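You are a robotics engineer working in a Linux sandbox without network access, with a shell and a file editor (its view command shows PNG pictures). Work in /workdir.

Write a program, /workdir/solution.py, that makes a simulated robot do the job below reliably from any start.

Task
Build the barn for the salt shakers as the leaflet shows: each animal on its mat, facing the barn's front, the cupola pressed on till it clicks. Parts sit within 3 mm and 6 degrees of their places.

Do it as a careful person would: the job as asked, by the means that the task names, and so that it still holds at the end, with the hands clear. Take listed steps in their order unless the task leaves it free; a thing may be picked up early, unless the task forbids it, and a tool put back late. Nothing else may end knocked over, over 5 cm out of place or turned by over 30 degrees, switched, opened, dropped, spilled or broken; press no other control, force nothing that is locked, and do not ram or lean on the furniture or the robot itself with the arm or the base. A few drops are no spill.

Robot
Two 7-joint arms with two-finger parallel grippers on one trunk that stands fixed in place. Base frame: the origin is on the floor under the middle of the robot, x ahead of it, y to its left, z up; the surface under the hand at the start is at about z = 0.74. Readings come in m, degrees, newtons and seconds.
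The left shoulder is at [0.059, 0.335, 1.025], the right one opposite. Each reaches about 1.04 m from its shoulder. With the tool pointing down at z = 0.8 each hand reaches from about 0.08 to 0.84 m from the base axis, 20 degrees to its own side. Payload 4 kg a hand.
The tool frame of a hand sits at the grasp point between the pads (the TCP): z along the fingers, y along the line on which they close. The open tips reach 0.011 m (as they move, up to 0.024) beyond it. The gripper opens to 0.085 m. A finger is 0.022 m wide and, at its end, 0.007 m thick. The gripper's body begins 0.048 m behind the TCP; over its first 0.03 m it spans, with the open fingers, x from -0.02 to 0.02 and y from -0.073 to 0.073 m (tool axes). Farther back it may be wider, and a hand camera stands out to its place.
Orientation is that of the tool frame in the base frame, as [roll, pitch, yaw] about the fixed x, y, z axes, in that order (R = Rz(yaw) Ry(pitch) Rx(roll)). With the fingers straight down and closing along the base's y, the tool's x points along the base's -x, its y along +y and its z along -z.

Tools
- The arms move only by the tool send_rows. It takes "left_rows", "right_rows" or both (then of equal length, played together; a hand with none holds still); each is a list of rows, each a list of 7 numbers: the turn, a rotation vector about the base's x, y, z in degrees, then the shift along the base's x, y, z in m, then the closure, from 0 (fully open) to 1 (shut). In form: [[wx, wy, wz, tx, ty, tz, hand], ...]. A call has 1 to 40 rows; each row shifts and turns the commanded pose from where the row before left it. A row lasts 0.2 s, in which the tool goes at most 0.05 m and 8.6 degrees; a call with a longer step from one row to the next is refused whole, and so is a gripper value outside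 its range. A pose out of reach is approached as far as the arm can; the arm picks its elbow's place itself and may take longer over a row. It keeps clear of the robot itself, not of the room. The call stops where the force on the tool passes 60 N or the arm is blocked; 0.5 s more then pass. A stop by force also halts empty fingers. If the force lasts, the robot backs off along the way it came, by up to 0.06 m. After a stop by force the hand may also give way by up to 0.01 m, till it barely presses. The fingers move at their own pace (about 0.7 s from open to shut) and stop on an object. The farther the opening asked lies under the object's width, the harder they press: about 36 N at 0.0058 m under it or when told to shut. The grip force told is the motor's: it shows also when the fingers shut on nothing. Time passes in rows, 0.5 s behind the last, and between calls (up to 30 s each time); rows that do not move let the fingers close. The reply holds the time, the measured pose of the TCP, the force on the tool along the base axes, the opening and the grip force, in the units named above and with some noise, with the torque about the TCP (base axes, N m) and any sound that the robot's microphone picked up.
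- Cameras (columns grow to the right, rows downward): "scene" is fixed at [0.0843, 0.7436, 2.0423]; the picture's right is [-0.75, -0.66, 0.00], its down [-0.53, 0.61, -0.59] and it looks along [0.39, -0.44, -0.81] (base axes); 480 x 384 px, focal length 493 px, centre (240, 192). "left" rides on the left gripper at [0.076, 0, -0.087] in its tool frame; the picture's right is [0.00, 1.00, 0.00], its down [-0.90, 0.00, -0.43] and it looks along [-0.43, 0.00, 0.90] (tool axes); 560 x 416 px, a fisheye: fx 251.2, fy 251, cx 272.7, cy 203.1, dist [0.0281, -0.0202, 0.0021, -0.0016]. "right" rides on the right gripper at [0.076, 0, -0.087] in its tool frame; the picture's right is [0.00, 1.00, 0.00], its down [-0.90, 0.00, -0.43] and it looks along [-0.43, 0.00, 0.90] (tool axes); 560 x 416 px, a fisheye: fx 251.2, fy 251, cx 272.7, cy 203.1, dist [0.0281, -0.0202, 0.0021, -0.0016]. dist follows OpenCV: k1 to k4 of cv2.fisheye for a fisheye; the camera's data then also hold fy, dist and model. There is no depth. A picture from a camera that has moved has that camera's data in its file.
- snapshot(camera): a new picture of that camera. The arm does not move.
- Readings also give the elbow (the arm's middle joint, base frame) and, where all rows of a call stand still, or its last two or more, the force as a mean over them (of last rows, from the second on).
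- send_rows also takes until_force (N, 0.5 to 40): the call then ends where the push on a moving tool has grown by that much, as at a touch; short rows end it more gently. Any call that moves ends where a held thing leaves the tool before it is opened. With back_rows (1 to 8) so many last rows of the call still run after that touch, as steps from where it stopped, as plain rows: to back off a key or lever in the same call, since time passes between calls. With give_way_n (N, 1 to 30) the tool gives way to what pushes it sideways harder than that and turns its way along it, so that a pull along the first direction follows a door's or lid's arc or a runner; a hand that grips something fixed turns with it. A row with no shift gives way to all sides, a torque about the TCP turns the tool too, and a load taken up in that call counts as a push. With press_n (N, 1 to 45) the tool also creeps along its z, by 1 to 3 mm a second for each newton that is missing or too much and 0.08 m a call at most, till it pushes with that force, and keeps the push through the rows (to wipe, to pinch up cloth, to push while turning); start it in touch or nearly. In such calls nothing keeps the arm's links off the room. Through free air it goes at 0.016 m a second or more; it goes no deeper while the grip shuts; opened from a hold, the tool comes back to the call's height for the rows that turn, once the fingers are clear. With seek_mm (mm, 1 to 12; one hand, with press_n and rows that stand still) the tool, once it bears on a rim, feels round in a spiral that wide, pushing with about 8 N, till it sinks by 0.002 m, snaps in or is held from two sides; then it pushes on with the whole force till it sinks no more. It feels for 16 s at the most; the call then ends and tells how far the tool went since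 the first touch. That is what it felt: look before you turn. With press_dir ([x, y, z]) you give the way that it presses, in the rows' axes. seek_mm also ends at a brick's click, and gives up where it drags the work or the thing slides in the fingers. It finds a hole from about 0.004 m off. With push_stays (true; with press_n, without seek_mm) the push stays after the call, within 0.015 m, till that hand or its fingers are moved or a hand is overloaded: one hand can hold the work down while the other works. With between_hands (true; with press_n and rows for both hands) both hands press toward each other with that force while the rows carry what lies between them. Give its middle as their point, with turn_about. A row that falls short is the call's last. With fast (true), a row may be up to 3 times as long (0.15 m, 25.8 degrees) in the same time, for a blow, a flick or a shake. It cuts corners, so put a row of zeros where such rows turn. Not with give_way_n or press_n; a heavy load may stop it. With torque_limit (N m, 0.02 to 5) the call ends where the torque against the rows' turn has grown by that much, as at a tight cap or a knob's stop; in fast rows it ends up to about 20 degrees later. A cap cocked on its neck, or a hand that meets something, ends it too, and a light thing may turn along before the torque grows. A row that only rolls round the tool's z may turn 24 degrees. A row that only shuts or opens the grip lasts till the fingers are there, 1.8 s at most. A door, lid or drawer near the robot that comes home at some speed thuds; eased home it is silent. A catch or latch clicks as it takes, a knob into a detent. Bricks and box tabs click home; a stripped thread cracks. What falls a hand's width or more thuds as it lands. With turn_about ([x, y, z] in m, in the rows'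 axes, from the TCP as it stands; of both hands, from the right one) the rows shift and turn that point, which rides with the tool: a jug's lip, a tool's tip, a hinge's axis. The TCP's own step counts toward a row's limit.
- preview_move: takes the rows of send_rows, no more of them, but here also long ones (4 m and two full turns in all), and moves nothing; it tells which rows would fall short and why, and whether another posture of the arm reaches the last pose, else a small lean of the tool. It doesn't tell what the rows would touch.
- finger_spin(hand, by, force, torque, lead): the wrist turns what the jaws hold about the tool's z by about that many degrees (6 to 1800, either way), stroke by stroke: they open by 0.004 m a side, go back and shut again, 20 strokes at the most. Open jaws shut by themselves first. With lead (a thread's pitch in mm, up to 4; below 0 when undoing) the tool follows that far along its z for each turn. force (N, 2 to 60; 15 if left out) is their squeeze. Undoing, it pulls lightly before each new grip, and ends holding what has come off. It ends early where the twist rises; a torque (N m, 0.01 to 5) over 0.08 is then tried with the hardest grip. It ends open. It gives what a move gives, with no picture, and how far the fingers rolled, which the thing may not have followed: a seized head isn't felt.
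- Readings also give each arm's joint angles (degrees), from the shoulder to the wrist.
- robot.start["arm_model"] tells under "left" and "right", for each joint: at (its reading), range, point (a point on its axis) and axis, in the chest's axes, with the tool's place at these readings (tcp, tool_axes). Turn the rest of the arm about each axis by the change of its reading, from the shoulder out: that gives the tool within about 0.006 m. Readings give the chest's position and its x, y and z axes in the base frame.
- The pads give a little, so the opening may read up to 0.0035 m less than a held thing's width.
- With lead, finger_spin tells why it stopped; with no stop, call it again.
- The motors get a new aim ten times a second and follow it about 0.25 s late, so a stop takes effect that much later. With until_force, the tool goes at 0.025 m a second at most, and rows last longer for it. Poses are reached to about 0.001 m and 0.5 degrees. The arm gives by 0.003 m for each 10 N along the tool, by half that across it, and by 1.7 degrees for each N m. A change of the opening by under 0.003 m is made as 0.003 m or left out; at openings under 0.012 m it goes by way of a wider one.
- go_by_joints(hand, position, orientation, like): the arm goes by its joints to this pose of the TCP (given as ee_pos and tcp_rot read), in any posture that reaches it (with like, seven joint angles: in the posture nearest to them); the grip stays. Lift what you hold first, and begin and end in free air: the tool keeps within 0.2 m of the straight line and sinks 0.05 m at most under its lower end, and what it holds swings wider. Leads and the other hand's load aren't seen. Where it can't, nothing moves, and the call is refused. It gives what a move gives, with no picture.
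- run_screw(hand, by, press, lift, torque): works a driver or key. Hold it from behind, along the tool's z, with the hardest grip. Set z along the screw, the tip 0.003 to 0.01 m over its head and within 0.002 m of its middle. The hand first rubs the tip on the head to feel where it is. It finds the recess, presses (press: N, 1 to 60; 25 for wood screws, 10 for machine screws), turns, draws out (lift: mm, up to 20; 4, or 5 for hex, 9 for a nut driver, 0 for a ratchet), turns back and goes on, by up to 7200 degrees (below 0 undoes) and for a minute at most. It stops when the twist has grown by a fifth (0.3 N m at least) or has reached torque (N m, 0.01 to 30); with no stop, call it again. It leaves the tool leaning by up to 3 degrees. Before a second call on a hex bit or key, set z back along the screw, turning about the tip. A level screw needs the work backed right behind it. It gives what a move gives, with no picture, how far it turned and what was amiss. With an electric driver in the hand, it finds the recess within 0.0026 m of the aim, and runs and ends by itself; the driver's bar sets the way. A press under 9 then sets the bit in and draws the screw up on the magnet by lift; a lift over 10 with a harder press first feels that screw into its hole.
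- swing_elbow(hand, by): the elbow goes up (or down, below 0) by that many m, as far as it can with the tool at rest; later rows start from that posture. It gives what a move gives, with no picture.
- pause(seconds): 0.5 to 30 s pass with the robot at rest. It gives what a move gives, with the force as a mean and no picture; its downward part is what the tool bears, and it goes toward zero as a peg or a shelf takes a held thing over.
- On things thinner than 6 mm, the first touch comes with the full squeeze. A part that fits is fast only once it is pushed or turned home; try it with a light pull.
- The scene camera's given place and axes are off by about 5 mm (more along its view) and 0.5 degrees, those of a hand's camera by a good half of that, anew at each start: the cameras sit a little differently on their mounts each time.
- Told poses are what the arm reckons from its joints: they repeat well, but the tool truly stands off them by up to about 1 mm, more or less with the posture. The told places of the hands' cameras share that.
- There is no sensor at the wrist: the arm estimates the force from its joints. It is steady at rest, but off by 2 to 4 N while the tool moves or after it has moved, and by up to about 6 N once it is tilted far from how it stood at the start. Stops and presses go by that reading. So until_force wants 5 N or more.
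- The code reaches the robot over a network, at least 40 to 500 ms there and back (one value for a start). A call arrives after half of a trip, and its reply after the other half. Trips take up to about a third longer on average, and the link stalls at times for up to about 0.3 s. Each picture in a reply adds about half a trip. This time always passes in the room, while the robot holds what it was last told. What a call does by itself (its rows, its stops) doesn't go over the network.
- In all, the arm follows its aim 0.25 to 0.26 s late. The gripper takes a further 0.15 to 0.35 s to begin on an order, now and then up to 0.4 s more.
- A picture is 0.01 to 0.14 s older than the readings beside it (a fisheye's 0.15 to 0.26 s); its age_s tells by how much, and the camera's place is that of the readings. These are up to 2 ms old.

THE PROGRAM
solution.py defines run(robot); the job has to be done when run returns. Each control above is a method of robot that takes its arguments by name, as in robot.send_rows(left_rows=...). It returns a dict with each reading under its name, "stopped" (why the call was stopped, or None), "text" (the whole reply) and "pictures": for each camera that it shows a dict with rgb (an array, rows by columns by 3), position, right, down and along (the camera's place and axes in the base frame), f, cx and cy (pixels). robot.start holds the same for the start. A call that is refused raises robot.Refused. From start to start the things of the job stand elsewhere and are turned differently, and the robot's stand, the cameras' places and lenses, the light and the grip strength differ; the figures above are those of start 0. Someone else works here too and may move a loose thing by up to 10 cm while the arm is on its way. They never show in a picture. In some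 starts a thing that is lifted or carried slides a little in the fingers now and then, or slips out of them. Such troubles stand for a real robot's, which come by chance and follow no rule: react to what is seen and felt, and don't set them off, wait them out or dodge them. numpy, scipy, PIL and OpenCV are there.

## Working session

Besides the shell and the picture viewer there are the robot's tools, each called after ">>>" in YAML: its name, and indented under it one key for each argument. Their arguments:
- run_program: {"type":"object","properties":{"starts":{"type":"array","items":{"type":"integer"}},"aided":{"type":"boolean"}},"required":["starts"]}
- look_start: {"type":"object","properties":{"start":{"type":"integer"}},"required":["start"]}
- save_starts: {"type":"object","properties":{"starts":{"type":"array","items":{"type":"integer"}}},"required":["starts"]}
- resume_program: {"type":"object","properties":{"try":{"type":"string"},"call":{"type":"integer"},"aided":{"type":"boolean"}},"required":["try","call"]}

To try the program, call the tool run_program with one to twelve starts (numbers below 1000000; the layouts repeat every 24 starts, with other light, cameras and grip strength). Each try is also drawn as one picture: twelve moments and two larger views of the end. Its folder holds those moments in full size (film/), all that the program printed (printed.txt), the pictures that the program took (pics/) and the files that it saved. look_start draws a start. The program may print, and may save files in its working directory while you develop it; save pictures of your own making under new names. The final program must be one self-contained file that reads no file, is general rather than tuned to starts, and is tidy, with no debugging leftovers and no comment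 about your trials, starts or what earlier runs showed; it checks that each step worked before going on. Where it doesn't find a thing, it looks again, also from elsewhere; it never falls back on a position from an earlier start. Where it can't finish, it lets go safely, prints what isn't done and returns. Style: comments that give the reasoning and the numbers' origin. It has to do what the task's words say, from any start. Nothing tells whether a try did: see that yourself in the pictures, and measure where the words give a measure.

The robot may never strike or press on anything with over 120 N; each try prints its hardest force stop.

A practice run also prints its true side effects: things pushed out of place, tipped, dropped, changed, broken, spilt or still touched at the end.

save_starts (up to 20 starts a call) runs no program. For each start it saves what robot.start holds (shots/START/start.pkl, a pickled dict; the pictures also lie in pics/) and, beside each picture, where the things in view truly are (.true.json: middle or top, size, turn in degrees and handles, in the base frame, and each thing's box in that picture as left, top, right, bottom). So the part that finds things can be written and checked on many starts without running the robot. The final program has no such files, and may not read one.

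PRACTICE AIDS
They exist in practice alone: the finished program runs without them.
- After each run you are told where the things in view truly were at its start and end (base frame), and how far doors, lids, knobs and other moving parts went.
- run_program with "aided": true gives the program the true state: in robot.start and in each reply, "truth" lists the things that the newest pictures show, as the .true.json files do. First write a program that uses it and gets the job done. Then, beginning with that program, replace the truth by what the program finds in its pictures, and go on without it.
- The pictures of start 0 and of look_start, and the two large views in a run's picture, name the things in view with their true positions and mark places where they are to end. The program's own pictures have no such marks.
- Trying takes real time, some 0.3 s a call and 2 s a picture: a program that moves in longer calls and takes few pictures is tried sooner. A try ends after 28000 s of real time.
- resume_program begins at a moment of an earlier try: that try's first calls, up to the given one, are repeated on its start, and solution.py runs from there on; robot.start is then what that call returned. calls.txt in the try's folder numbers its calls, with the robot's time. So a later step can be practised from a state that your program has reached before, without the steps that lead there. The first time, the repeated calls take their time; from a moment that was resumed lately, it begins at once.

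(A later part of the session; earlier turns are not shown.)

```bash
cd /workdir; cat src/g_scene.py
```

```text
# ----------------------------------------------------------------------------
# The scene: where each thing is thought to be, and how that is kept up to date.
# ----------------------------------------------------------------------------

# How each loose thing can rest on the table, first as it is laid out. Large and plain things come first, for the search.
RESTS = {"rack": [pose(z=TABLE_Z + 16)], "base": [pose(z=TABLE_Z + 20)], "loft": [pose(z=TABLE_Z + LOFT_THICK)],
         "roof": [pose(z=TABLE_Z + TAB)], "leaflet": [pose(z=TABLE_Z + 6, roll=-30)],
         **dict.fromkeys(("owl", "hen", "pig", "cupola", "rabbit", "cow"), [pose(z=TABLE_Z)]),
         "vane": [pose(z=TABLE_Z + 6.2, roll=roll) for roll in (VANE_ROLL, -VANE_ROLL)]}
# From close by, a thing in its place has a presence of 0.5 to 0.9, and an empty place one under 0.35.
THERE = 0.43
# The boards repeat themselves, though: laid one stall off, the bare base still has 0.63.
BARE_BOARD_THERE, LADEN_BOARD_THERE = 0.68, 0.55
CAMERA_ERROR = (0.6, 0.6, 0.6, 0.15, 0.15, 0.15)       # the arm's 1 mm at most, and what calibrating leaves
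FALLEN = (30, 30, 15, 25, 25, 30)
TABLE_MIDDLE = np.array([600, 0])
ELBOW_ROOM = 18     # left between the barn and what waits beside it; the knuckles overhang the base by 14
# Where the hands look from to see it all, as (x, y to the hand's own side, z, yaw, lean): they cover the table twice.
SURVEY = {"left": [(500, 360, 1040, 15, 0), (660, 330, 1120, 90, 0), (520, 120, 1040, 0, 0)],
          "right": [(500, 360, 1040, -15, 0), (680, 330, 1050, -15, 15), (660, 30, 1050, 0, 20), (500, 30, 1040, 0, 0)]}


Floor = collections.namedtuple("Floor", "height colour centre reach")     # over the table, and where to search on it


def kit(name):
    """A thing as it is at the start, as (shape, pose) parts: the rack is full."""
    inmates = RACK_PLACES if name == "rack" else {}
    return [(SHAPES[name], np.eye(4)), *((SHAPES[part], pose(*at)) for part, at in inmates.items())]


def placed(parts, T):
    return [(shape, T @ place) for shape, place in parts]


def settlings(shape):
    """The eight ways up to which a rounded thing rolls most often: from any way up, it goes to where its middle lies lower."""
    skin, ups = shape.skin(2.5), ball((0, 0, 0), 1, RED).skin(0.09)
    heights = -(ups @ (skin - skin.mean(0)).T).min(1)
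    ends = np.where(ups @ ups.T > math.cos(math.radians(15)), heights, np.inf).argmin(1)
    for _ in range(6):
        ends = ends[ends]
    return [ups[end] for end, _ in collections.Counter(ends).most_common(8)]


def tumbles(name, askew):
    """Ways for a thing to lie on the table: as it would by itself, or with an edge or a corner of its frame's cube up."""
    shape = SHAPES[name]
    ups = [np.array(up) for up in itertools.product((-1, 0, 1), repeat=3) if any(up) and (np.count_nonzero(up) > 1) == askew]
    turns = [inv(aimed(np.zeros(3), up)) for up in (settlings(shape) if name in ANIMALS and not askew else ups)]
    return [raised(T, TABLE_Z - bounds([(shape, T)])[0][2]) for T in turns]


def tippings(name):
    """Ways for a thing to be about as it was. In its slots a plate can lean by 30 degrees, or tip onto a corner."""
    if name not in RACK_PLACES:
        return [np.eye(4)]
    corners = [pose(x) @ pose(pitch=np.sign(x) * tip) @ pose(-x) for x in (-20, 20) for tip in (18, 36) if SHAPES[name].high[0] < 40]
    return [pose(roll=lean) for lean in range(-30, 31, 10)] + [pose(roll=lean) @ T for T in corners for lean in (-12, 12)]


def likeliest(findings):
    return max(findings, key=lambda found: found[0], default=(0, None))


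class Scene:
    def __init__(self):
        self.poses, self.supports = {}, {}      # a thing without a support rests on the table, or where it fell
        self.extent = None                      # two corners of a rectangle that is known to be table
        self.faint = {}                         # the presence that has to do for a thing which shows badly
        self.doubted = {}                       # the presence that a thing had when it was last missed

    def copy(self):
        twin = copy.copy(self)
        twin.poses, twin.supports = dict(self.poses), dict(self.supports)
        return twin

    def add(self, name, T, support=None):
        self.poses[name], self.supports[name] = T, support

    def enter(self, name, T):
        """Add a thing as it is at the start. The table stands square to the
        robot, so the rectangle round all that stands on it is part of it."""
        self.add(name, T)
        for part, at in RACK_PLACES.items() if name == "rack" else ():
            self.add(part, T @ pose(*at), name)
        if name != "leaflet":
            corners = np.array([*bounds([(SHAPES[name], T)]), *(self.extent or ())])
            self.extent = corners.min(0), corners.max(0)

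    def remove(self, name):
        del self.poses[name], self.supports[name]

    def stack(self, name):
        """A thing and all that stands on it."""
        return [name] + [top for other, support in self.supports.items() if support == name for top in self.stack(other)]

    def foot(self, name):
        return self.foot(self.supports[name]) if self.supports[name] else name

    def things(self, but=()):
        return [(SHAPES[name], T) for name, T in self.poses.items() if name not in but]

    def parts(self, name):
        return [(SHAPES[top], inv(self.poses[name]) @ self.poses[top]) for top in self.stack(name)]

    def move(self, name, T):
        by = T @ inv(self.poses[name])
        for top in self.stack(name):
            self.poses[top] = by @ self.poses[top]

    def room(self, but=()):
        return Room([TABLE, *self.things(but)])

    def rack_place(self, name):
        return self.poses["rack"] @ pose(*RACK_PLACES[name])

    def mark(self, name):
        """A function that tells where a thing stands now, also after its support has been moved."""
        T, support = self.poses[name], self.supports[name]
        if not support:
            return lambda: T
        relative = inv(self.poses[support]) @ T
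        return lambda: self.poses[support] @ relative

    def fallen(self, name):
        """Whether a thing has no support and does not rest on the table as it should."""
        return not (self.supports[name] or any(np.allclose(self.poses[name][2], rest[2], atol=0.01) for rest in RESTS.get(name, ())))

    def floors(self, centre, reach, but=()):
        """What a thing may lie on near a place, the highest first: the boards, and the table."""
        floors = [Floor(0, TABLE_GREY, centre, reach)]
        for name in {"loft", "base", "rack"} & set(self.poses) - set(but):
            shape, T = SHAPES[name], self.poses[name]
            if shape.outside(apply(inv(T), [(*centre, T[2, 3])]))[0] < reach:
                area = (T[:2, 3], shape.radius) if shape.radius < reach else (centre, reach)
                floors.append(Floor(T[2, 3] - TABLE_Z, shape.solids[0].colour, *area))
        return sorted(floors, key=lambda floor: -floor.height)

    def sockets(self, name):
        """A part's places in the rack and in the barn, which it may have dropped into."""
        return ([self.rack_place(name)] if name in RACK_PLACES else []) + (
            [self.poses["base"] @ STEPS[name].places[0]] if name in STEPS and "base" in self.poses else [])

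    def asked(self, name):
        """The presence that a thing needs to count as being there."""
        board = LADEN_BOARD_THERE if len(self.stack(name)) > 1 else BARE_BOARD_THERE
        return min(board if name in ("base", "loft") and not self.supports[name] else THERE, self.faint.get(name, 1))

    def spots(self, step, but=(), more=()):
        """Free places on the table, as (cost, x, y): the cost is for being near to things or to the table's edge."""
        room, probe = Room([*self.things(but), *more]), Shape(lathe([(25, 0), (25, 200)], RED, sides=8))
        low, high = (corner[:2] for corner in self.extent)
        for x, y in itertools.product(np.arange(low[0] + 15, min(high[0] - 15, 740), step), np.arange(low[1] + 15, high[1] - 15, step)):
            gap = room.gap([(probe, pose(x, y, TABLE_Z))], min(60, *((x, y) - low + 20), *(high + 20 - (x, y))))
            if gap > ELBOW_ROOM:
                yield ((60 - gap) / 20) ** 2, x, y

    def refit(self, name, pictures, loads=(), levels=(5, 3, 1.7, 1)):
        """Correct where a thing stands on the table; tell whether the pictures let it be about where it was."""
        old, parts, others = self.poses[name], self.parts(name), [*self.things(self.stack(name)), *loads]
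        T = fit(parts, old, pictures, others, levels=levels).pose
        if not within(old, T, 8, 15):       # too far to be trusted: it may have caught on something else
            T = old
        seen = presence(placed(parts, T), pictures, others)
        if seen >= max(THERE, self.asked(name)):
            self.move(name, T)
            return True
        self.doubted[name] = presence(placed(parts, T), pictures, others, doubt=1)
        return self.doubted[name] >= self.asked(name)

    def shows(self, name, pictures, but=()):
        """Whether the pictures let a thing be where it is thought to be, give or take the play in a slot."""
        thing, others = [(SHAPES[name], np.eye(4))], self.things([name, *but])
        T = fit(thing, self.poses[name], pictures, others, (1, 1, 1, 1, 1, 1), levels=(3, 1.7)).pose
        self.doubted[name] = presence(placed(thing, T), pictures, others, doubt=1)
        return self.doubted[name] >= min(THERE, self.asked(name))

    def align(self, support, pictures, loads=()):
        """Take out what each camera's told pose is off by, so that whatever
        is then measured in the pictures is measured from this support."""
        others = [*self.things(self.stack(support)), *loads]
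        for picture in pictures:
            camera = picture.camera
            parts = placed(self.parts(support), inv(camera) @ self.poses[support])
            picture.move(camera @ inv(fit(parts, camera, [picture], others, CAMERA_ERROR, levels=(1.7, 1)).pose))

    def search(self, name, pictures, centre, reach, but=()):
        """(presence, pose) of the likeliest place where a thing rests on the table as it should, within reach of a centre."""
        parts, rests = (self.parts(name), RESTS[name]) if name in self.poses else (kit(name), RESTS[name][:1])
        known = self.things([*self.stack(name), *but])
        room, large = Room(known), SHAPES[name].radius > 180
        # A board with things on it has most likely just been nudged, and it has not been turned round.
        guesses = [self.poses[name]] if name in self.poses and len(parts) > 1 else []
        for rest in rests:
            seen = (T for T, _ in candidates(parts, [rest], pictures, known, centre, reach)
                    if room.clears(placed(parts, T), -8) and (len(parts) == 1 or within(T, self.poses.get(name, T), math.inf, 90)))
            guesses += itertools.islice(seen, 4)
        fitted = (fit(parts, guess, pictures, known, levels=(6, 3, 1.7) if large else (3, 1.7)).pose for guess in guesses)
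        return likeliest((presence(placed(parts, T), pictures, known), T) for T in fitted if room.clears(placed(parts, T), -3))

    def sighted(self, name, pictures, centre, reach, askew, but):
        """Rough poses of a thing that may lie any way up, on the table or on other things."""
        shape, rests = SHAPES[name], tumbles(name, askew)
        parts, known = [(shape, np.eye(4))], self.things([name, *but])
        room, floors = Room([TABLE, *known]), self.floors(centre, reach, [name, *but])
        for floor in floors:
            seen = candidates(parts, [raised(T, floor.height) for T in rests], pictures, known, floor.centre, floor.reach, floor.colour)
            for T, eye in seen[:8 + 8 // len(floors)]:
                # Where that level is taken up by other things, it is nearer to the camera that saw it.
                way = unit(eye - apply(T, shape.middle))
                yield from itertools.islice((U for U in (shifted(T, way * by) for by in range(0, 200, 6))
                                             if room.clears(placed(parts, U), -5)), 1)

    def search_fallen(self, name, pictures, guesses, but):
        """(presence, pose) of the likeliest way for a thing to lie, from some rough poses."""
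        shape = SHAPES[name]
        parts, known = [(shape, np.eye(4))], self.things([name, *but])
        # It has to rest on something. Its tabs may be in a slot, and an animal's ears sink into what it lies on.
        room, sunk = Room([TABLE, *known]), 8 if name in ANIMALS else TAB + 1

        def fitted(guess, levels):
            return fit(parts, guess, pictures, known, FALLEN, pose(*apply(guess, shape.middle)), levels)

        def refined(guess):
            T = fitted(guess, (3, 1.7, 1.7, 1)).pose
            return presence(placed(parts, T), pictures, known) * (-sunk < room.gap(placed(parts, T), 8) < 6), T
        rough = sorted((fitted(T, (6, 4, 3)) for T in guesses), key=lambda found: -found.score)
        best = likeliest(refined(found.pose) for found in rough[:6])
        if best[0] > 0.3 and shape in (END_WALL, DIVIDER, GATE, RAIL):
            # Only the tabs tell their tops from their feet. Right over its slots, a plate does not stand on its head.
            face = best[1] @ pose(z=WALL_HIGH / 2 if shape is END_WALL else shape.high[2] / 2)
            best = max(best, refined(face @ pose(pitch=180) @ inv(face) @ best[1]),
                       key=lambda found: found[0] + 0.1 * any(apart(found[1], T)[0] < 6 for T in self.sockets(name)))
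        return best

    def locate(self, name, pictures, centre, reach, but=(), least=THERE, quick=False):
        """Search for a thing, in the less likely ways of lying only as long as it is not plainly seen. Tell whether it was found."""
        best = self.search(name, pictures, centre, reach, but) if name in RESTS else (0, None)
        haunts = [T @ tip for T in self.sockets(name) + ([self.poses[name]] if name in self.poses else [])
                  if norm(T[:2, 3] - centre) < reach + SHAPES[name].radius for tip in tippings(name)]
        stages = [haunts, *(self.sighted(name, pictures, centre, reach, askew, but) for askew in (False, True))]
        for guesses in () if name in ("rack", "base") else stages[:1] if quick else stages:
            if best[0] < (0.75 if name in RACK_PLACES else 0.65):
                seen, T = self.search_fallen(name, pictures, guesses, but)
                # With more freedom a fit is always a little better, and among so many ways to lie a false one can reach 0.5.
                best = (seen, T) if seen > max(best[0] + 0.05, 0.53 * (guesses is not haunts)) else best
        if best[0] >= least:
            self.note(name, best[1])
        return best[0] >= least

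    def note(self, name, T):
        """Put a thing where a search has found it."""
        if name not in self.poses:
            return self.enter(name, T)
        old, support, doubted = self.poses[name], None, self.doubted.pop(name, 1)
        if name in RACK_PLACES:         # a plate looks the same from both faces
            T = min((T, T @ pose(yaw=180)), key=lambda twin: apart(old, twin)[1])
        if within(old, T, 3, 181 if name == "cupola" else 6):
            # It was there all along, in a glare perhaps. Less will have to do in close pictures of it.
            self.faint[name] = min(self.faint.get(name, 1), 0.75 * doubted)
            support = self.supports[name]
        if name in RACK_PLACES and within(T, self.rack_place(name), 3, 3):
            T, support = self.rack_place(name), "rack"
        self.supports[name] = support
        self.move(name, T)

    def take_stock(self, name, pictures, reach):
        """Search for a thing round where it was, and for those on or near it that may have been knocked. Tell whether it was found."""
        def middle(thing):
            return apply(self.poses[thing], SHAPES[thing].middle)[:2]

        def near(thing):
            return thing not in (name, "leaflet", "rack", "base") and (
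                thing in self.stack(name) or norm(middle(thing) - middle(name)) < 100 + SHAPES[thing].radius)
        before = list(filter(near, self.poses))
        upset = [other for other in before if other not in self.stack(name) and not self.shows(other, pictures, [name])]
        # Those that have hardly moved are quickly found, and then their edges mislead the search no more.
        upset = [other for other in upset if not self.locate(other, pictures, middle(other), 30, [name, *upset], 0.6, quick=True)]
        if not self.locate(name, pictures, middle(name), reach, upset):
            return False
        upset = [other for other in self.poses if (other in before or near(other)) and not self.shows(other, pictures)]
        for index, other in enumerate(upset):
            # It may just be in shadow, so another place has to be much the likelier.
            self.locate(other, pictures, middle(other), 100, upset[index + 1:], max(THERE, self.doubted[other] + 0.25))
        return True


def viewpoints(hand, targets, others, unlike, allowed):
    """Up to three tool poses, best first, from which a hand's camera sees much of some things,
    and from another side than the cameras at the places `unlike`."""
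    low, high = bounds(targets)
    centre, size = (low + high) / 2, norm(high - low) / 2
    now = hand.aim @ hand.mount

    def worth(eye, hiders):
        pitch = size / norm(centre - eye) / 14
        owner = draw(View(aimed(eye, centre), pitch, -16 * pitch, -16 * pitch, 33, 33), targets + hiders)[2]
        baseline = min((min(angle(eye - centre, side * (old - centre)) for side in (1, -1)) for old in unlike), default=90)
        return math.sqrt(np.sum((owner >= 0) & (owner < len(targets)))) * pitch * min(baseline / 50, 1)

    def tool_for(eye):
        # The things are to appear over the fingers: in the picture's middle, or to one side of it.
        tools = [aimed(eye, centre) @ pose(yaw=roll) @ pose(roll=-8) @ pose(pitch=aside) @ inv(hand.mount)
                 for roll in range(0, 360, 30) for aside in (0, -28, 28)]
        eased = [(hand.arm.ease(T), T) for T in tools]
        usable = sorted(((apart(hand.aim, T)[1] / 120 - ease, index) for index, (ease, T) in enumerate(eased) if ease > 0.2 and T[2, 2] < -0.3))
        return next((tools[index] for _, index in usable[:6] if allowed(tools[index])), None)

    found = []
    ahead = apply(inv(now), centre)
    if ahead[2] > 0 and abs(ahead[0]) < 0.7 * ahead[2] and -0.5 < ahead[1] / ahead[2] < 0.1 and allowed(hand.aim):
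        found.append((1.5 * worth(now[:3, 3], others + hand.body(hand.aim)[:1]), hand.aim))       # staying saves a move
    eyes = [centre + pose(yaw=bearing, pitch=-rise)[:3, 0] * (size + distance)
            for bearing in range(0, 360, 24) for rise in (20, 40, 60, 85) for distance in (140, 210, 290)]
    tools = ((worth(eye, []), eye) for eye in eyes if norm(eye - hand.arm.shoulder) < REACH + 230)
    for bound, eye in sorted(tools, key=lambda option: -option[0]):
        if len(found) >= 3 and bound <= found[0][0]:
            break
        tool = tool_for(eye)
        if tool is not None:
            found = sorted([*found, (worth(eye, others), tool)], key=lambda option: -option[0])
    return [tool for value, tool in found[:3] if value > 0]
```

```bash
cd /workdir; head -c 29000 src/h_handling.py
```

```text
# ----------------------------------------------------------------------------
# Looking: the hands as movers of their cameras.
# ----------------------------------------------------------------------------

ARM_GAP = 45                    # between the two arms


class Looker:
    def __init__(self, robot):
        self.link = Link(robot)
        self.hands = [Hand(self.link, side) for side in ("left", "right")]
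        self.scene = Scene()
        self.hunts = collections.Counter()      # how often the whole table has been searched for a thing

    def other(self, hand):
        return self.hands[hand is self.hands[0]]

    def loads(self):
        return [(SHAPES[hand.load], hand.pose @ hand.held) for hand in self.hands if hand.load]

    def travel(self, hand, goal, opening=None):
        """Take a hand to a pose by the lowest clear way. A load comes down by feel, and stays short if it meets something."""
        if hand.flipped and goal is not hand.arm.home:
            self.rest(hand)
        other = self.other(hand)
        body = hand.body if opening is None else functools.partial(hand.body, width=opening)
        room = Room([TABLE, *self.scene.things(), *other.body(other.aim)])
        routes = (hand.arm.route(hand.aim, goal, body, room, gap, hand.read("joint angles")[6])
                  for gap in (LOADED_GAP, CRUISE_GAP, NARROW_GAP)[not hand.load:])
        up, across, down = next(filter(None, routes), (None,) * 3)
        if up is None:
            raise Setback(f"there is no clear way for the {hand.side} hand")
        if opening is not None:
            hand.opening = opening
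        # Two still rows at each corner, which the arm would otherwise cut.
        path = up + up[-1:] * 2 + across
        if hand.load and down:
            hand.follow(path or [hand.aim])
            if hand.feel(between(hand.aim, goal, 5, 2)):
                hand.move(raised(hand.aim, 10), 5)
        else:
            hand.follow([*path, *path[-1:] * 2 * bool(down), *down[:-1], goal])

    def rest(self, hand):
        """An idle hand waits at its home, so that the arms never cross."""
        if hand.load:
            return
        home, other = hand.arm.home, self.other(hand)
        if apart(hand.aim, home)[0] > 5:
            self.travel(hand, home, OPEN)
        # Choosing the elbow's place from move to move, the robot can wind the arm up until its first joint is at its stop.
        first, second = hand.read("joint angles")[:2]
        wound = hand.flipped or second < 0 or abs(first - hand.arm.joints(home)[0]) > 50
        if wound and Room(other.body(other.aim)).clears(hand.body(home), 150):
            with contextlib.suppress(Setback):
                hand.unfold()

    def picture(self, hand, shot=None):
        picture, other = hand.picture(shot), self.other(hand)
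        picture.riders += bare_hand(other.pose, other.width)
        return picture

    def look(self, hand, targets, unlike=(), keep_off=()):
        """A picture of some things from a good place, or None where the hand has none. The
        hand stays on its own side of the other one, which may move through `keep_off`."""
        other, arm, body = self.other(hand), hand.arm, functools.partial(hand.body, width=OPEN)
        limbs = [*other.body(other.aim), *keep_off]
        hiders = [thing for thing in self.scene.things() + bare_hand(other.aim, other.width)
                  if not any(thing[1] is T for _, T in targets)]
        room, apart_from = Room([TABLE, *self.scene.things(), *targets, *limbs]), Room(limbs)

        def allowed(tool):
            aside = arm.sign * (arm.wrist(tool) + arm.shoulder - other.arm.wrist(other.aim) - other.arm.shoulder)[1]
            return aside > 130 and room.clears(body(tool), 28) and apart_from.clears(body(tool), ARM_GAP)
        for tool in viewpoints(hand, targets, hiders, unlike, allowed):
            if tool is hand.aim and hand.opening == OPEN:
                return self.picture(hand)
            if arm.route(tool, arm.home, body, room, CRUISE_GAP):
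                with contextlib.suppress(Setback):
                    self.travel(hand, tool, OPEN)
                    return self.picture(hand)
        return None

    def both_views(self, hand, targets, keep_off=()):
        """Pictures of some things from this hand where it is, and from the other one."""
        second = self.look(self.other(hand), targets, [(hand.pose @ hand.mount)[:3, 3]], keep_off)
        return [self.picture(hand)] + ([second] if second else [])

    def look_round(self, targets, count, pictures=()):
        """These pictures and more of some things, from new sides, by whichever hands are free: first the nearer one."""
        pictures, side = list(pictures), np.mean(bounds(targets), axis=0)[1]
        count += len(pictures)
        near, far = sorted(self.hands, key=lambda hand: -hand.arm.sign * side)
        for hand in (near, near, far, near, far):
            if not hand.load and len(pictures) < count:
                self.rest(self.other(hand))
                pictures += filter(None, [self.look(hand, targets, [picture.camera[:3, 3] for picture in pictures])])
        return pictures

    def overview(self):
        """Pictures of the whole table. The first ones also tell how the cameras sit."""
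        pictures = []
        for hand in self.hands:
            self.rest(self.other(hand))
            shots = []
            for x, y, z, yaw, lean in SURVEY[hand.side]:
                tool = pose(x, y * hand.arm.sign, z, pitch=-lean) @ pose(yaw=yaw) @ DOWN
                if self.scene.room().clears(hand.body(tool, OPEN), CRUISE_GAP):
                    self.travel(hand, tool, OPEN)
                    shots.append(hand.snapshot())
            if hand.mount is MOUNT:
                hand.calibrate(shots)
            pictures += [hand.picture(shot) for shot in shots]
        return pictures

    def find(self, name):
        """Look for a thing round where it was, then from yet other sides, and failing that, all over the table."""
        scene, pictures = self.scene, []
        if name in scene.poses:
            x, y, _ = apply(scene.poses[name], SHAPES[name].middle)
            # It may have been moved by 100 or toppled by its own length, or else it has rolled.
            for count, reach, floor in ((3, 140, scene.floors((x, y), 10, [name])[0].height), (2, 230, 0)):
                spot, taken = Shape(box(1.35 * reach, 1.35 * reach, (0, 50), RED)), len(pictures)
                pictures = self.look_round([(spot, pose(x, y, TABLE_Z + floor))], count, pictures)
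                pictures += [self.picture(hand) for hand in self.hands if hand.load and not taken]
                for picture in pictures[taken:]:
                    picture.riders += self.loads()
                if scene.take_stock(name, pictures, reach):
                    return
        if not self.loads():
            self.hunts[name] += 1
            if self.hunts[name] > 2:
                raise Lost(f"the {name} is not to be found")
            if scene.locate(name, self.overview(), TABLE_MIDDLE, 800):
                return
        raise Missing(name, "is nowhere to be seen")

    def confirm(self, name, pictures, loads=()):
        """Make sure from close pictures that a thing is where it is thought to be, and correct that place."""
        foot = self.scene.foot(name)
        if not self.scene.refit(foot, pictures, loads):
            raise Missing(foot, "is not where it was")
        if name != foot and not self.scene.shows(name, pictures):
            raise Missing(name, "is not where it was")

    def measure(self, name, guesses, pictures, support, freedom, pivot=None, possible=lambda T: True):
        """The presence and pose of a thing that is not in the scene, as measured from a support."""
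        thing, scene = [(SHAPES[name], np.eye(4))], self.scene
        # The thing comes first: it hides part of its support, and its edges must not be taken for the support's.
        rough = [fit(thing, guess, pictures, scene.things(), freedom, pivot, levels=(5, 3, 1.7)) for guess in guesses]
        # Fits of a half-hidden thing differ by some 0.03 for no reason; the first guess, the expected one, wins such ties.
        guess = max(rough, key=lambda found: (possible(found.pose), found.score + 0.04 * (found is rough[0]))).pose
        if support:
            self.confirm(scene.foot(support), pictures, placed(thing, guess))
            scene.align(support, pictures, placed(thing, guess))
        T = fit(thing, guess, pictures, scene.things(), freedom, pivot, levels=(1.7, 1)).pose
        return presence(placed(thing, T), pictures, scene.things()), T


# ----------------------------------------------------------------------------
# Handling: pick and place, with the other hand's camera as a second eye.
# ----------------------------------------------------------------------------

IN_HAND = (4, 2, 4, 4, 7, 4)    # how far a thing may sit from where it was aimed at, in the tool's axes
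IN_FLAT_GRIP = (4, 1, 4, 0, 7, 0)       # flat faces can only slide along the pads
IN_PINCH = (1.5, 1, 1.5, 3, 8, 3)
AT_REST = (3, 3, 2, 3, 3, 6)    # and from where it was let go
SEATED = 2.5                    # a part that stops higher than this over its place stands on something

SKIM = 2                        # fingertips that push a thing go this high over what it lies on

# A carry under way: `goal` tells the thing's place, which moves with what is seen of its support.
# `origin` is the same pair for where it came from, if it stood there as it should.
Errand = collections.namedtuple("Errand", "name plan goal support origin")


def pushes(scene, name):
    """Pushes that would leave a thing better placed, best first, as (a point in it for the fingertips, shift)."""
    shape, T = SHAPES[name], scene.poses[name]
    for socket in scene.sockets(name) if name in RACK_PLACES else ():
        if within(T, socket, 6, 40) and not within(T, socket, 6, 8):
            # A plate that leans in its slots is pushed near its top, to a little beyond upright.
            top, upright = (apply(U, (0, 0, shape.high[2] - 12)) for U in (T, socket))
            yield top, (upright - top) * (1.1, 1.1, 0)
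            return
    low, high = bounds([(shape, T)])
    floor, middle = max(low[2], TABLE_Z), (low + high) / 2
    beside = Room([thing for thing in scene.things([name]) if bounds([thing])[1][2] > floor + 3])
    touching = min(1, beside.gap([(shape, T)], 2) - 1)      # it may lie on one of them

    def drawback(shift):
        """For being near other things, outside the hands' easy reach, or near the table's edge."""
        at = (middle + shift)[:2]
        easy, safe = np.clip(at, (400, -400), (620, 400)), np.clip(at, scene.extent[0][:2] + 15, scene.extent[1][:2] - 15)
        return (60 - beside.gap([(shape, shifted(T, shift))], 60)) / 20 + norm(at - easy) / 50 + norm(at - safe) / 10 + norm(shift) / 200
    shifts = [far * pose(yaw=bearing)[:3, 0] for bearing in range(0, 360, 15) for far in (40, 80, 120)]
    rated, now = [(drawback(shift), shift) for shift in shifts], drawback(np.zeros(3))
    for cost, shift in sorted(rated, key=lambda option: option[0]):
        if cost < now - 0.3 and beside.clears([(shape, shifted(T, shift * share)) for share in (0.25, 0.5, 0.75)], touching):
            yield np.r_[middle[:2], floor + SKIM], shift


def sweeps(hands, scene, name):
    """Ways for the shut fingertips to make such a push, best first, as (hand, tool's first pose, shift)."""
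    itself = Room([(SHAPES[name], scene.poses[name])])
    for point, shift in pushes(scene, name):
        beside = Room([thing for thing in scene.things([name]) if bounds([thing])[1][2] > point[2] + 1])
        behind = pose(*point, math.degrees(math.atan2(-shift[1], -shift[0])))
        stances = [(hand, behind @ pose(0, aside, yaw=turn, pitch=pitch, roll=roll) @ pose(z=tip_reach(0) + 0.15 * abs(pitch + roll)) @ DOWN, aside)
                   for hand in hands for aside in (0, -8, 8, -16, 16) for turn in (0, 90, 180, 270)
                   for pitch, roll in ((0, 0), (-30, 0), (30, 0), (0, -30), (0, 30))]
        stances = [(effort(hand.arm, tool) + abs(aside) / 20, hand, tool) for hand, tool, aside in stances]
        for _, hand, tool in sorted((option for option in stances if option[0] < math.inf), key=lambda option: option[0])[:40]:
            # The fingers come down just behind the thing, in a line that meets it.
            lined = (shifted(tool, -back * unit(shift)) for back in itertools.count(0, 2))
            start = next(U for U in lined if itself.clears([(gripper(0), raised(U, up)) for up in (0, 10, 25, 50)], 2.5))
            way = [raised(start, up) for up in (10, 25, 50)] + [shifted(start, shift * share) for share in np.linspace(0, 1, 6)]
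            if (not within(start, tool, 1, 1) and all(hand.arm.ease(U) > 0 and beside.clears(hand.body(U, 0), 2) for U in way)
                    and beside.clears(hand.body(raised(way[-1], 70), OPEN), 10)):
                yield hand, start, shift


class Handler(Looker):
    def __init__(self, robot):
        super().__init__(robot)
        self.errand, self.hitches = None, 0             # the carry under way, and the setbacks that it has had
        self.deliveries = collections.Counter()
        self.tried = collections.defaultdict(list)      # grasps with which a thing did not get to its place

    def plan(self, name, goals, least=LEAST_GAP):
        """How to carry a thing to one of some goals: with one hand if possible, and not by a grasp that has failed."""
        scene, shape = self.scene, SHAPES[name]
        grasps = [grasp._replace(cost=grasp.cost + 0.5 * sum(within(grasp.tool, tool, 8, 25) for tool in self.tried[name]))
                  for grasp in GRASPS[shape] + (spare_grasps(shape) if scene.fallen(name) else [])]
        carry = Carry(self.hands, name, scene.poses[name], goals, scene.room([name]), grasps, least=least)
        return carry.direct() or carry.relayed(list(scene.spots(60, [name])))

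    def approach(self, name, hand, grasp):
        """Bring the open hand before a thing and look at it; tell how to go in."""
        scene = self.scene
        way = access(name, scene.poses[name], grasp, scene.room([name]))
        self.rest(self.other(hand))
        self.travel(hand, scene.poses[name] @ grasp.ready() @ pose(z=-way.retreat), way.opening)
        pictures = [self.picture(hand)]
        self.confirm(name, pictures)
        # The open hand spans 73 to either side, so small things close by have to be known well, too.
        for other, T in scene.poses.items():
            if other != name and other in SMALL and not scene.supports[other] and within(T, scene.poses[name], 100, 181):
                scene.refit(other, pictures, levels=(3, 1.7))
        way = access(name, scene.poses[name], grasp, scene.room([name]))
        if way is None:
            raise Setback(f"there is less room for the fingers at the {name} than there seemed to be")
        return way

    def grip(self, name, where, hand, grasp, way):
        """Go in and close on a thing; back out again if that does not look or feel as it should."""
        outside, thing = hand.aim, where()
        ready = thing @ grasp.ready()
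        hand.opening = way.opening
        hand.move(ready @ pose(z=-way.retreat), 8)
        try:
            if hand.feel(between(hand.aim, ready, 5, 2)):
                raise Missing(name, "has something in the fingers' way")
            # Someone may have moved it since the last look. The fingers tell that of a thing
            # that stands alone, but in a rack they might close on its neighbour.
            if name in self.scene.poses and (grasp.felt or self.scene.supports[name]):
                self.confirm(self.scene.foot(name), [self.picture(hand)])
            if grasp.felt:
                thing = where()
                hand.move(thing @ grasp.ready(), 2)
                hand.feel(between(hand.aim, thing @ grasp.ready(-5), 2, 2))
                up = thing[:3, :3] @ grasp.up
                if (hand.pose - thing @ grasp.tool)[:3, 3] @ up > 3.5:
                    raise Setback(f"the fingers did not get down beside the {name}")
                # The fingers grow longer as they close.
                hand.send([shifted(hand.aim, up * (0.4 + tip_rise(grasp.width) - tip_rise(way.opening)))])
            hand.open_to(0)
            if grasp.settled:
                thing, grasp = thing @ grasp.tool @ inv(grasp.settled.tool), grasp.settled
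            # The pads give, so that a held thing reads up to 3.5 too narrow.
            if not max(grasp.width - 6, 1.2) < hand.width < grasp.width + 5:
                raise Missing(name, f"let the fingers close to {hand.width:.0f} mm, not to {grasp.width:.0f}")
        except Setback:
            hand.open_to(way.opening)
            hand.send([*between(hand.aim, ready, 5, 2), *between(ready, outside, 12, 4)])
            raise
        hand.load, hand.grasp = name, grasp._replace(tool=frame(apply(inv(thing), hand.pose[:3, 3]), grasp.tool[:3, :3]))

    def take(self, name, hand, grasp):
        self.tried[name].append(grasp.tool)
        self.grip(name, lambda: self.scene.poses[name], hand, grasp, self.approach(name, hand, grasp))
        support = self.scene.supports[name]
        self.scene.remove(name)
        # The heaviest part weighs 5 N; one that takes 20 is caught on something.
        if hand.feel(between(hand.aim, raised(hand.aim, CLEAR), 4, 2), force=20):
            self.release(hand, support)
            raise Missing(name, "did not come up")

    def measure_load(self, hand, pictures, support):
        """Find how the load sits in the fingers, in which it may have slid down or swung; tell whether it was seen."""
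        name, tool, skin = hand.load, hand.pose, SHAPES[hand.load].skin(2.5)

        def gaps(T):
            """How far each point of the load is from either pad."""
            return np.array([pad.outside(apply(inv(tool) @ T, skin)) for pad in gripper(round(hand.width)).solids[:2]])
        if hand.grasp.felt:     # held by so little, it could not slide and stay
            freedom, slips = IN_PINCH, [(swing, 0) for swing in sorted(range(-90, 91, 15), key=abs)]
        else:
            freedom = IN_FLAT_GRIP if name not in SMALL and hand.width < 35 else IN_HAND
            slips = [*itertools.product((0, -15, 15, -35, 35, -55, 55, -80, 80), (0, 8)), (0, 15)]
        touched = np.mean([skin[gap < gap.min() + 1].mean(0) for gap in gaps(tool @ hand.held)], axis=0)
        pivot = tool @ pose(*apply(hand.held, touched))
        guesses = [raised(pivot @ pose(pitch=swing) @ inv(pivot) @ tool @ hand.held, -slide) for swing, slide in slips]
        seen, T = self.measure(name, guesses, pictures, support, freedom, pivot, lambda T: gaps(T).min(1).max() < 3)
        # The fingers prove that it is there, and in the hand's shadow its presence can be as low as 0.25.
        if seen > 0.3:
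            hand.grasp = hand.grasp._replace(tool=inv(T) @ tool)
        return seen > 0.3

    def hand_over(self):
        name, plan, goal, *_ = self.errand
        giver, taker = plan.hand, plan.then.hand

        def where():
            return giver.pose @ giver.held

        def way_in():
            """None if the thing has slid or swung so far in the giver's fingers that the plan no longer fits."""
            return within(giver.grasp.tool, plan.grasp.tool, 12, 15) and access(
                name, where(), plan.then.grasp, Room(bare_hand(giver.pose, giver.width))) or None
        self.rest(taker)
        if not way_in():
            plan = Carry(self.hands, name, where(), [goal()], self.scene.room(), holder=giver).relayed(list(self.scene.spots(60)))
            if plan is None:
                raise Setback(f"the {name} sits so in the fingers that the other hand cannot take it")
            self.errand = self.errand._replace(plan=plan)
        self.travel(giver, plan.meeting @ inv(giver.held))
        way = way_in()
        if way:
            self.travel(taker, where() @ plan.then.grasp.tool @ pose(z=-way.retreat), way.opening)
            # If a glare hides it, it is taken as the giver has felt it.
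            self.measure_load(giver, [self.picture(hand) for hand in (giver, taker)], None)
            way = way_in()
        if not way:
            raise Setback(f"the {name} has shifted in the fingers")
        self.grip(name, where, taker, plan.then.grasp, way)
        self.let_go(giver, giver.grasp._replace(up=None), Room(bare_hand(taker.pose, taker.width)))
        self.rest(giver)

    def line_up(self, hand, goal, support):
        """Hold the load over its goal, as both cameras see it. Returns the tool's pose for the goal."""
        name = hand.load
        self.travel(hand, hover(name, goal(), self.scene.room()) @ inv(hand.held))
        for _ in range(4):
            before = goal() @ inv(hand.held)
            later = hand.body(before) + hand.body(before @ pose(z=-70), OPEN) + hand.body(before @ pose(z=-120), OPEN)
            if not self.measure_load(hand, self.both_views(hand, self.loads(), later), support) and support:
                raise Setback(f"the {name} is not to be seen in the fingers")
            tool = goal() @ inv(hand.held)
            if not self.scene.room().clears(bare_hand(tool, hand.width), -0.5):
                raise Setback(f"the {name} has swung so far in the fingers that they would knock something")
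            hand.move(raised(tool, HOVER), 3)
            # A small correction is made to within the arm's 0.5 mm; a larger one is looked at again.
            if within(before, tool, 4, 4) or not support:
                return tool
        raise Setback(f"the {name} does not stay put in the fingers")

    def lower(self, hand, tool, support):
        """Let the load down into its place; tell whether it got there. The arm gives by 0.3 mm for each
        newton, so aiming 1.5 too deep seats a tab with 5 N. An animal would only be pushed askew by that."""
        name, low = hand.load, raised(tool, CLEAR - 2)
        hand.feel([*between(hand.aim, low, 4, 2), *between(low, raised(tool, -0.5 if name in ANIMALS else -1.5), 2, 2)], force=8)
        # A tab or stem that catches on its hole's rim stops up to 13 too high.
        if SEATED < hand.pose[2, 3] - tool[2, 3] < 14 and support and name not in ANIMALS:
            hand.press(12, seek_mm=3)
        return -4 < hand.pose[2, 3] - tool[2, 3] < SEATED      # deeper than that, it has given way in the fingers

    def let_go(self, hand, grasp, room):
        """Open the fingers no more than needed, and draw them back."""
        thing = hand.pose @ hand.held
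        way = access(hand.load, thing, grasp, room) or Access(min(max(grasp.width + 7, 13), OPEN), 0, 70)
        hand.load = None
        hand.open_to(way.opening)
        free = shifted(hand.aim, (thing @ grasp.ready() - thing @ grasp.tool)[:3, 3])
        hand.follow([*between(hand.aim, free, 4, 2), *between(free, free @ pose(z=-way.retreat), 10, 2)])

    def release(self, hand, support):
        room = self.scene.room()
        self.scene.add(hand.load, hand.pose @ hand.held, support)
        self.let_go(hand, hand.grasp, room)

    def place(self, hand, goal, support):
        name = hand.load
        self.rest(self.other(hand))
        for _ in range(3):
            tool = self.line_up(hand, goal, support)
            try:
                if self.lower(hand, tool, support):
                    if support:         # someone may have moved that since the last look
                        self.confirm(self.scene.foot(support), [self.picture(hand)], self.loads())
                    return self.release(hand, support)
            finally:
                if hand.load:
                    hand.move(raised(tool, HOVER), 4)
        raise Setback(f"the {name} does not go down into its place")

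    def inspect(self, name, pictures):
        """Measure where a thing has come to rest."""
        guess, support = self.scene.poses[name], self.scene.supports[name]
        if not support:
            rest = max(RESTS[name], key=lambda rest: rest[2, :3] @ guess[2, :3])
            self.scene.move(name, pose(*guess[:2, 3], yaw=heading(guess)) @ rest)
            return self.confirm(name, pictures)
        self.scene.remove(name)
        try:
            seen, T = self.measure(name, [guess, guess @ pose(yaw=180)] if name == "vane" else [guess], pictures, support, AT_REST)
        finally:
            self.scene.add(name, guess, support)
        if seen < THERE:
            raise Missing(name, "is not to be seen where it was put")
        self.scene.poses[name] = T

    def deliver(self):
        """Take what is held to its place, and see how it stands there."""
        name, plan, goal, support, _ = self.errand
        if plan.then and plan.hand.load:
            self.hand_over()
        hand = (plan.then or plan).hand
        self.place(hand, goal, support)
        self.deliveries[name, support] += 1
        self.tried[name].clear()
        self.inspect(name, self.both_views(hand, [(SHAPES[name], self.scene.poses[name])]))

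    def carry(self, name, goals, support=None, plan=None):
        """Bring a thing to one of some goals."""
        plan = plan or self.plan(name, goals())
        if plan is None:
            raise Missing(name, "has no grasp that takes it to its place")
        origin = None if self.scene.fallen(name) else (self.scene.mark(name), self.scene.supports[name])
        self.errand, self.hitches = Errand(name, plan, lambda: goals()[plan.goal], support, origin), 0
        self.take(name, plan.hand, plan.grasp)
        self.deliver()

    def set_down(self, hand):
        """Put a load down as it hangs in the fingers: on free table, or where it is if the hand gets to none."""
        name, room = hand.load, Room(self.scene.things())
        low, high = bounds(hand.body(hand.aim)[:3])
        (x0, y0, _), drop = apply(hand.aim @ hand.held, SHAPES[name].middle), low[2] - TABLE_Z
        tools = (shifted(hand.aim, (x - x0, y - y0, HOVER - drop))
                 for _, x, y in sorted(self.scene.spots(40), key=lambda spot: spot[0] + math.hypot(spot[1] - x0, spot[2] - y0) / 100))
        self.rest(self.other(hand))
        for tool in itertools.islice((T for T in tools if hand.arm.ease(T) > 0.2 and room.clears(hand.body(T, OPEN) + hand.body(T), 25)), 3):
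            try:
                self.travel(hand, tool)
                break
            except Missing:
                raise
            except Setback:
                continue
        drop = bounds(hand.body(hand.aim)[:3])[0][2] - TABLE_Z
        hand.feel(between(hand.aim, raised(hand.aim, -drop - 3), 4, 2))
        self.release(hand, None)

    def shove(self, name):
        """Push a thing to where it has more room or is nearer, and find it there. Tell whether there was a way to."""
        scene, old = self.scene, self.scene.poses[name]
        hand, start, shift = next(sweeps(self.hands, scene, name), (None,) * 3)
        if hand is None:
            return False
        self.rest(self.other(hand))
        self.travel(hand, raised(start, 70), 0)
        self.confirm(name, [self.picture(hand)])
        start = shifted(start, (scene.poses[name] - old)[:3, 3])
        hand.move(raised(start, 70), 8)
        hand.feel(between(hand.aim, raised(start, -SKIM - 1), 3, 2))
        if hand.pose[2, 3] < start[2, 3] + 2:
            hand.send([raised(hand.aim, SKIM)])
            start = hand.aim
            hand.feel(between(start, shifted(start, shift), 4, 2), force=10)
            scene.move(name, shifted(scene.poses[name], (hand.aim - start)[:3, 3] * (1, 1, 0)))
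            hand.send([shifted(hand.aim, -4 * unit(shift))])
        hand.move(raised(hand.aim, 70), 8)
        self.find(name)
        return True

    def withdraw(self, hand):
        """Take an empty hand home from wherever it is; among things, it rises before it opens."""
        if not self.scene.room().clears(bare_hand(hand.aim, OPEN), 15):
            start = hand.arm.coordinates(hand.aim)
            hand.send(hand.arm.leg(start, start + (0, 0, 70, 0, 0, 0), 15))
        try:
            self.rest(hand)
        except Setback:
            hand.rise()
            hand.aim = hand.pose
            if hand.aim[2, 3] < hand.arm.home[2, 3] - 60:
                raise
            hand.unfold()

    def recover(self, setback):
        """Learn how things stand after a setback, and get the hands empty: at the load's goal, if that can be done."""
        missing = isinstance(setback, Missing)
        if missing and setback.last is not None:
            self.scene.add(setback.name, setback.last)
        self.link.call("pause", seconds=1)
        for hand in self.hands:
            hand.aim = hand.pose
            hand.check_load()
            if not hand.load:
                self.withdraw(hand)
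        if missing and all(hand.load != setback.name for hand in self.hands):
     
```

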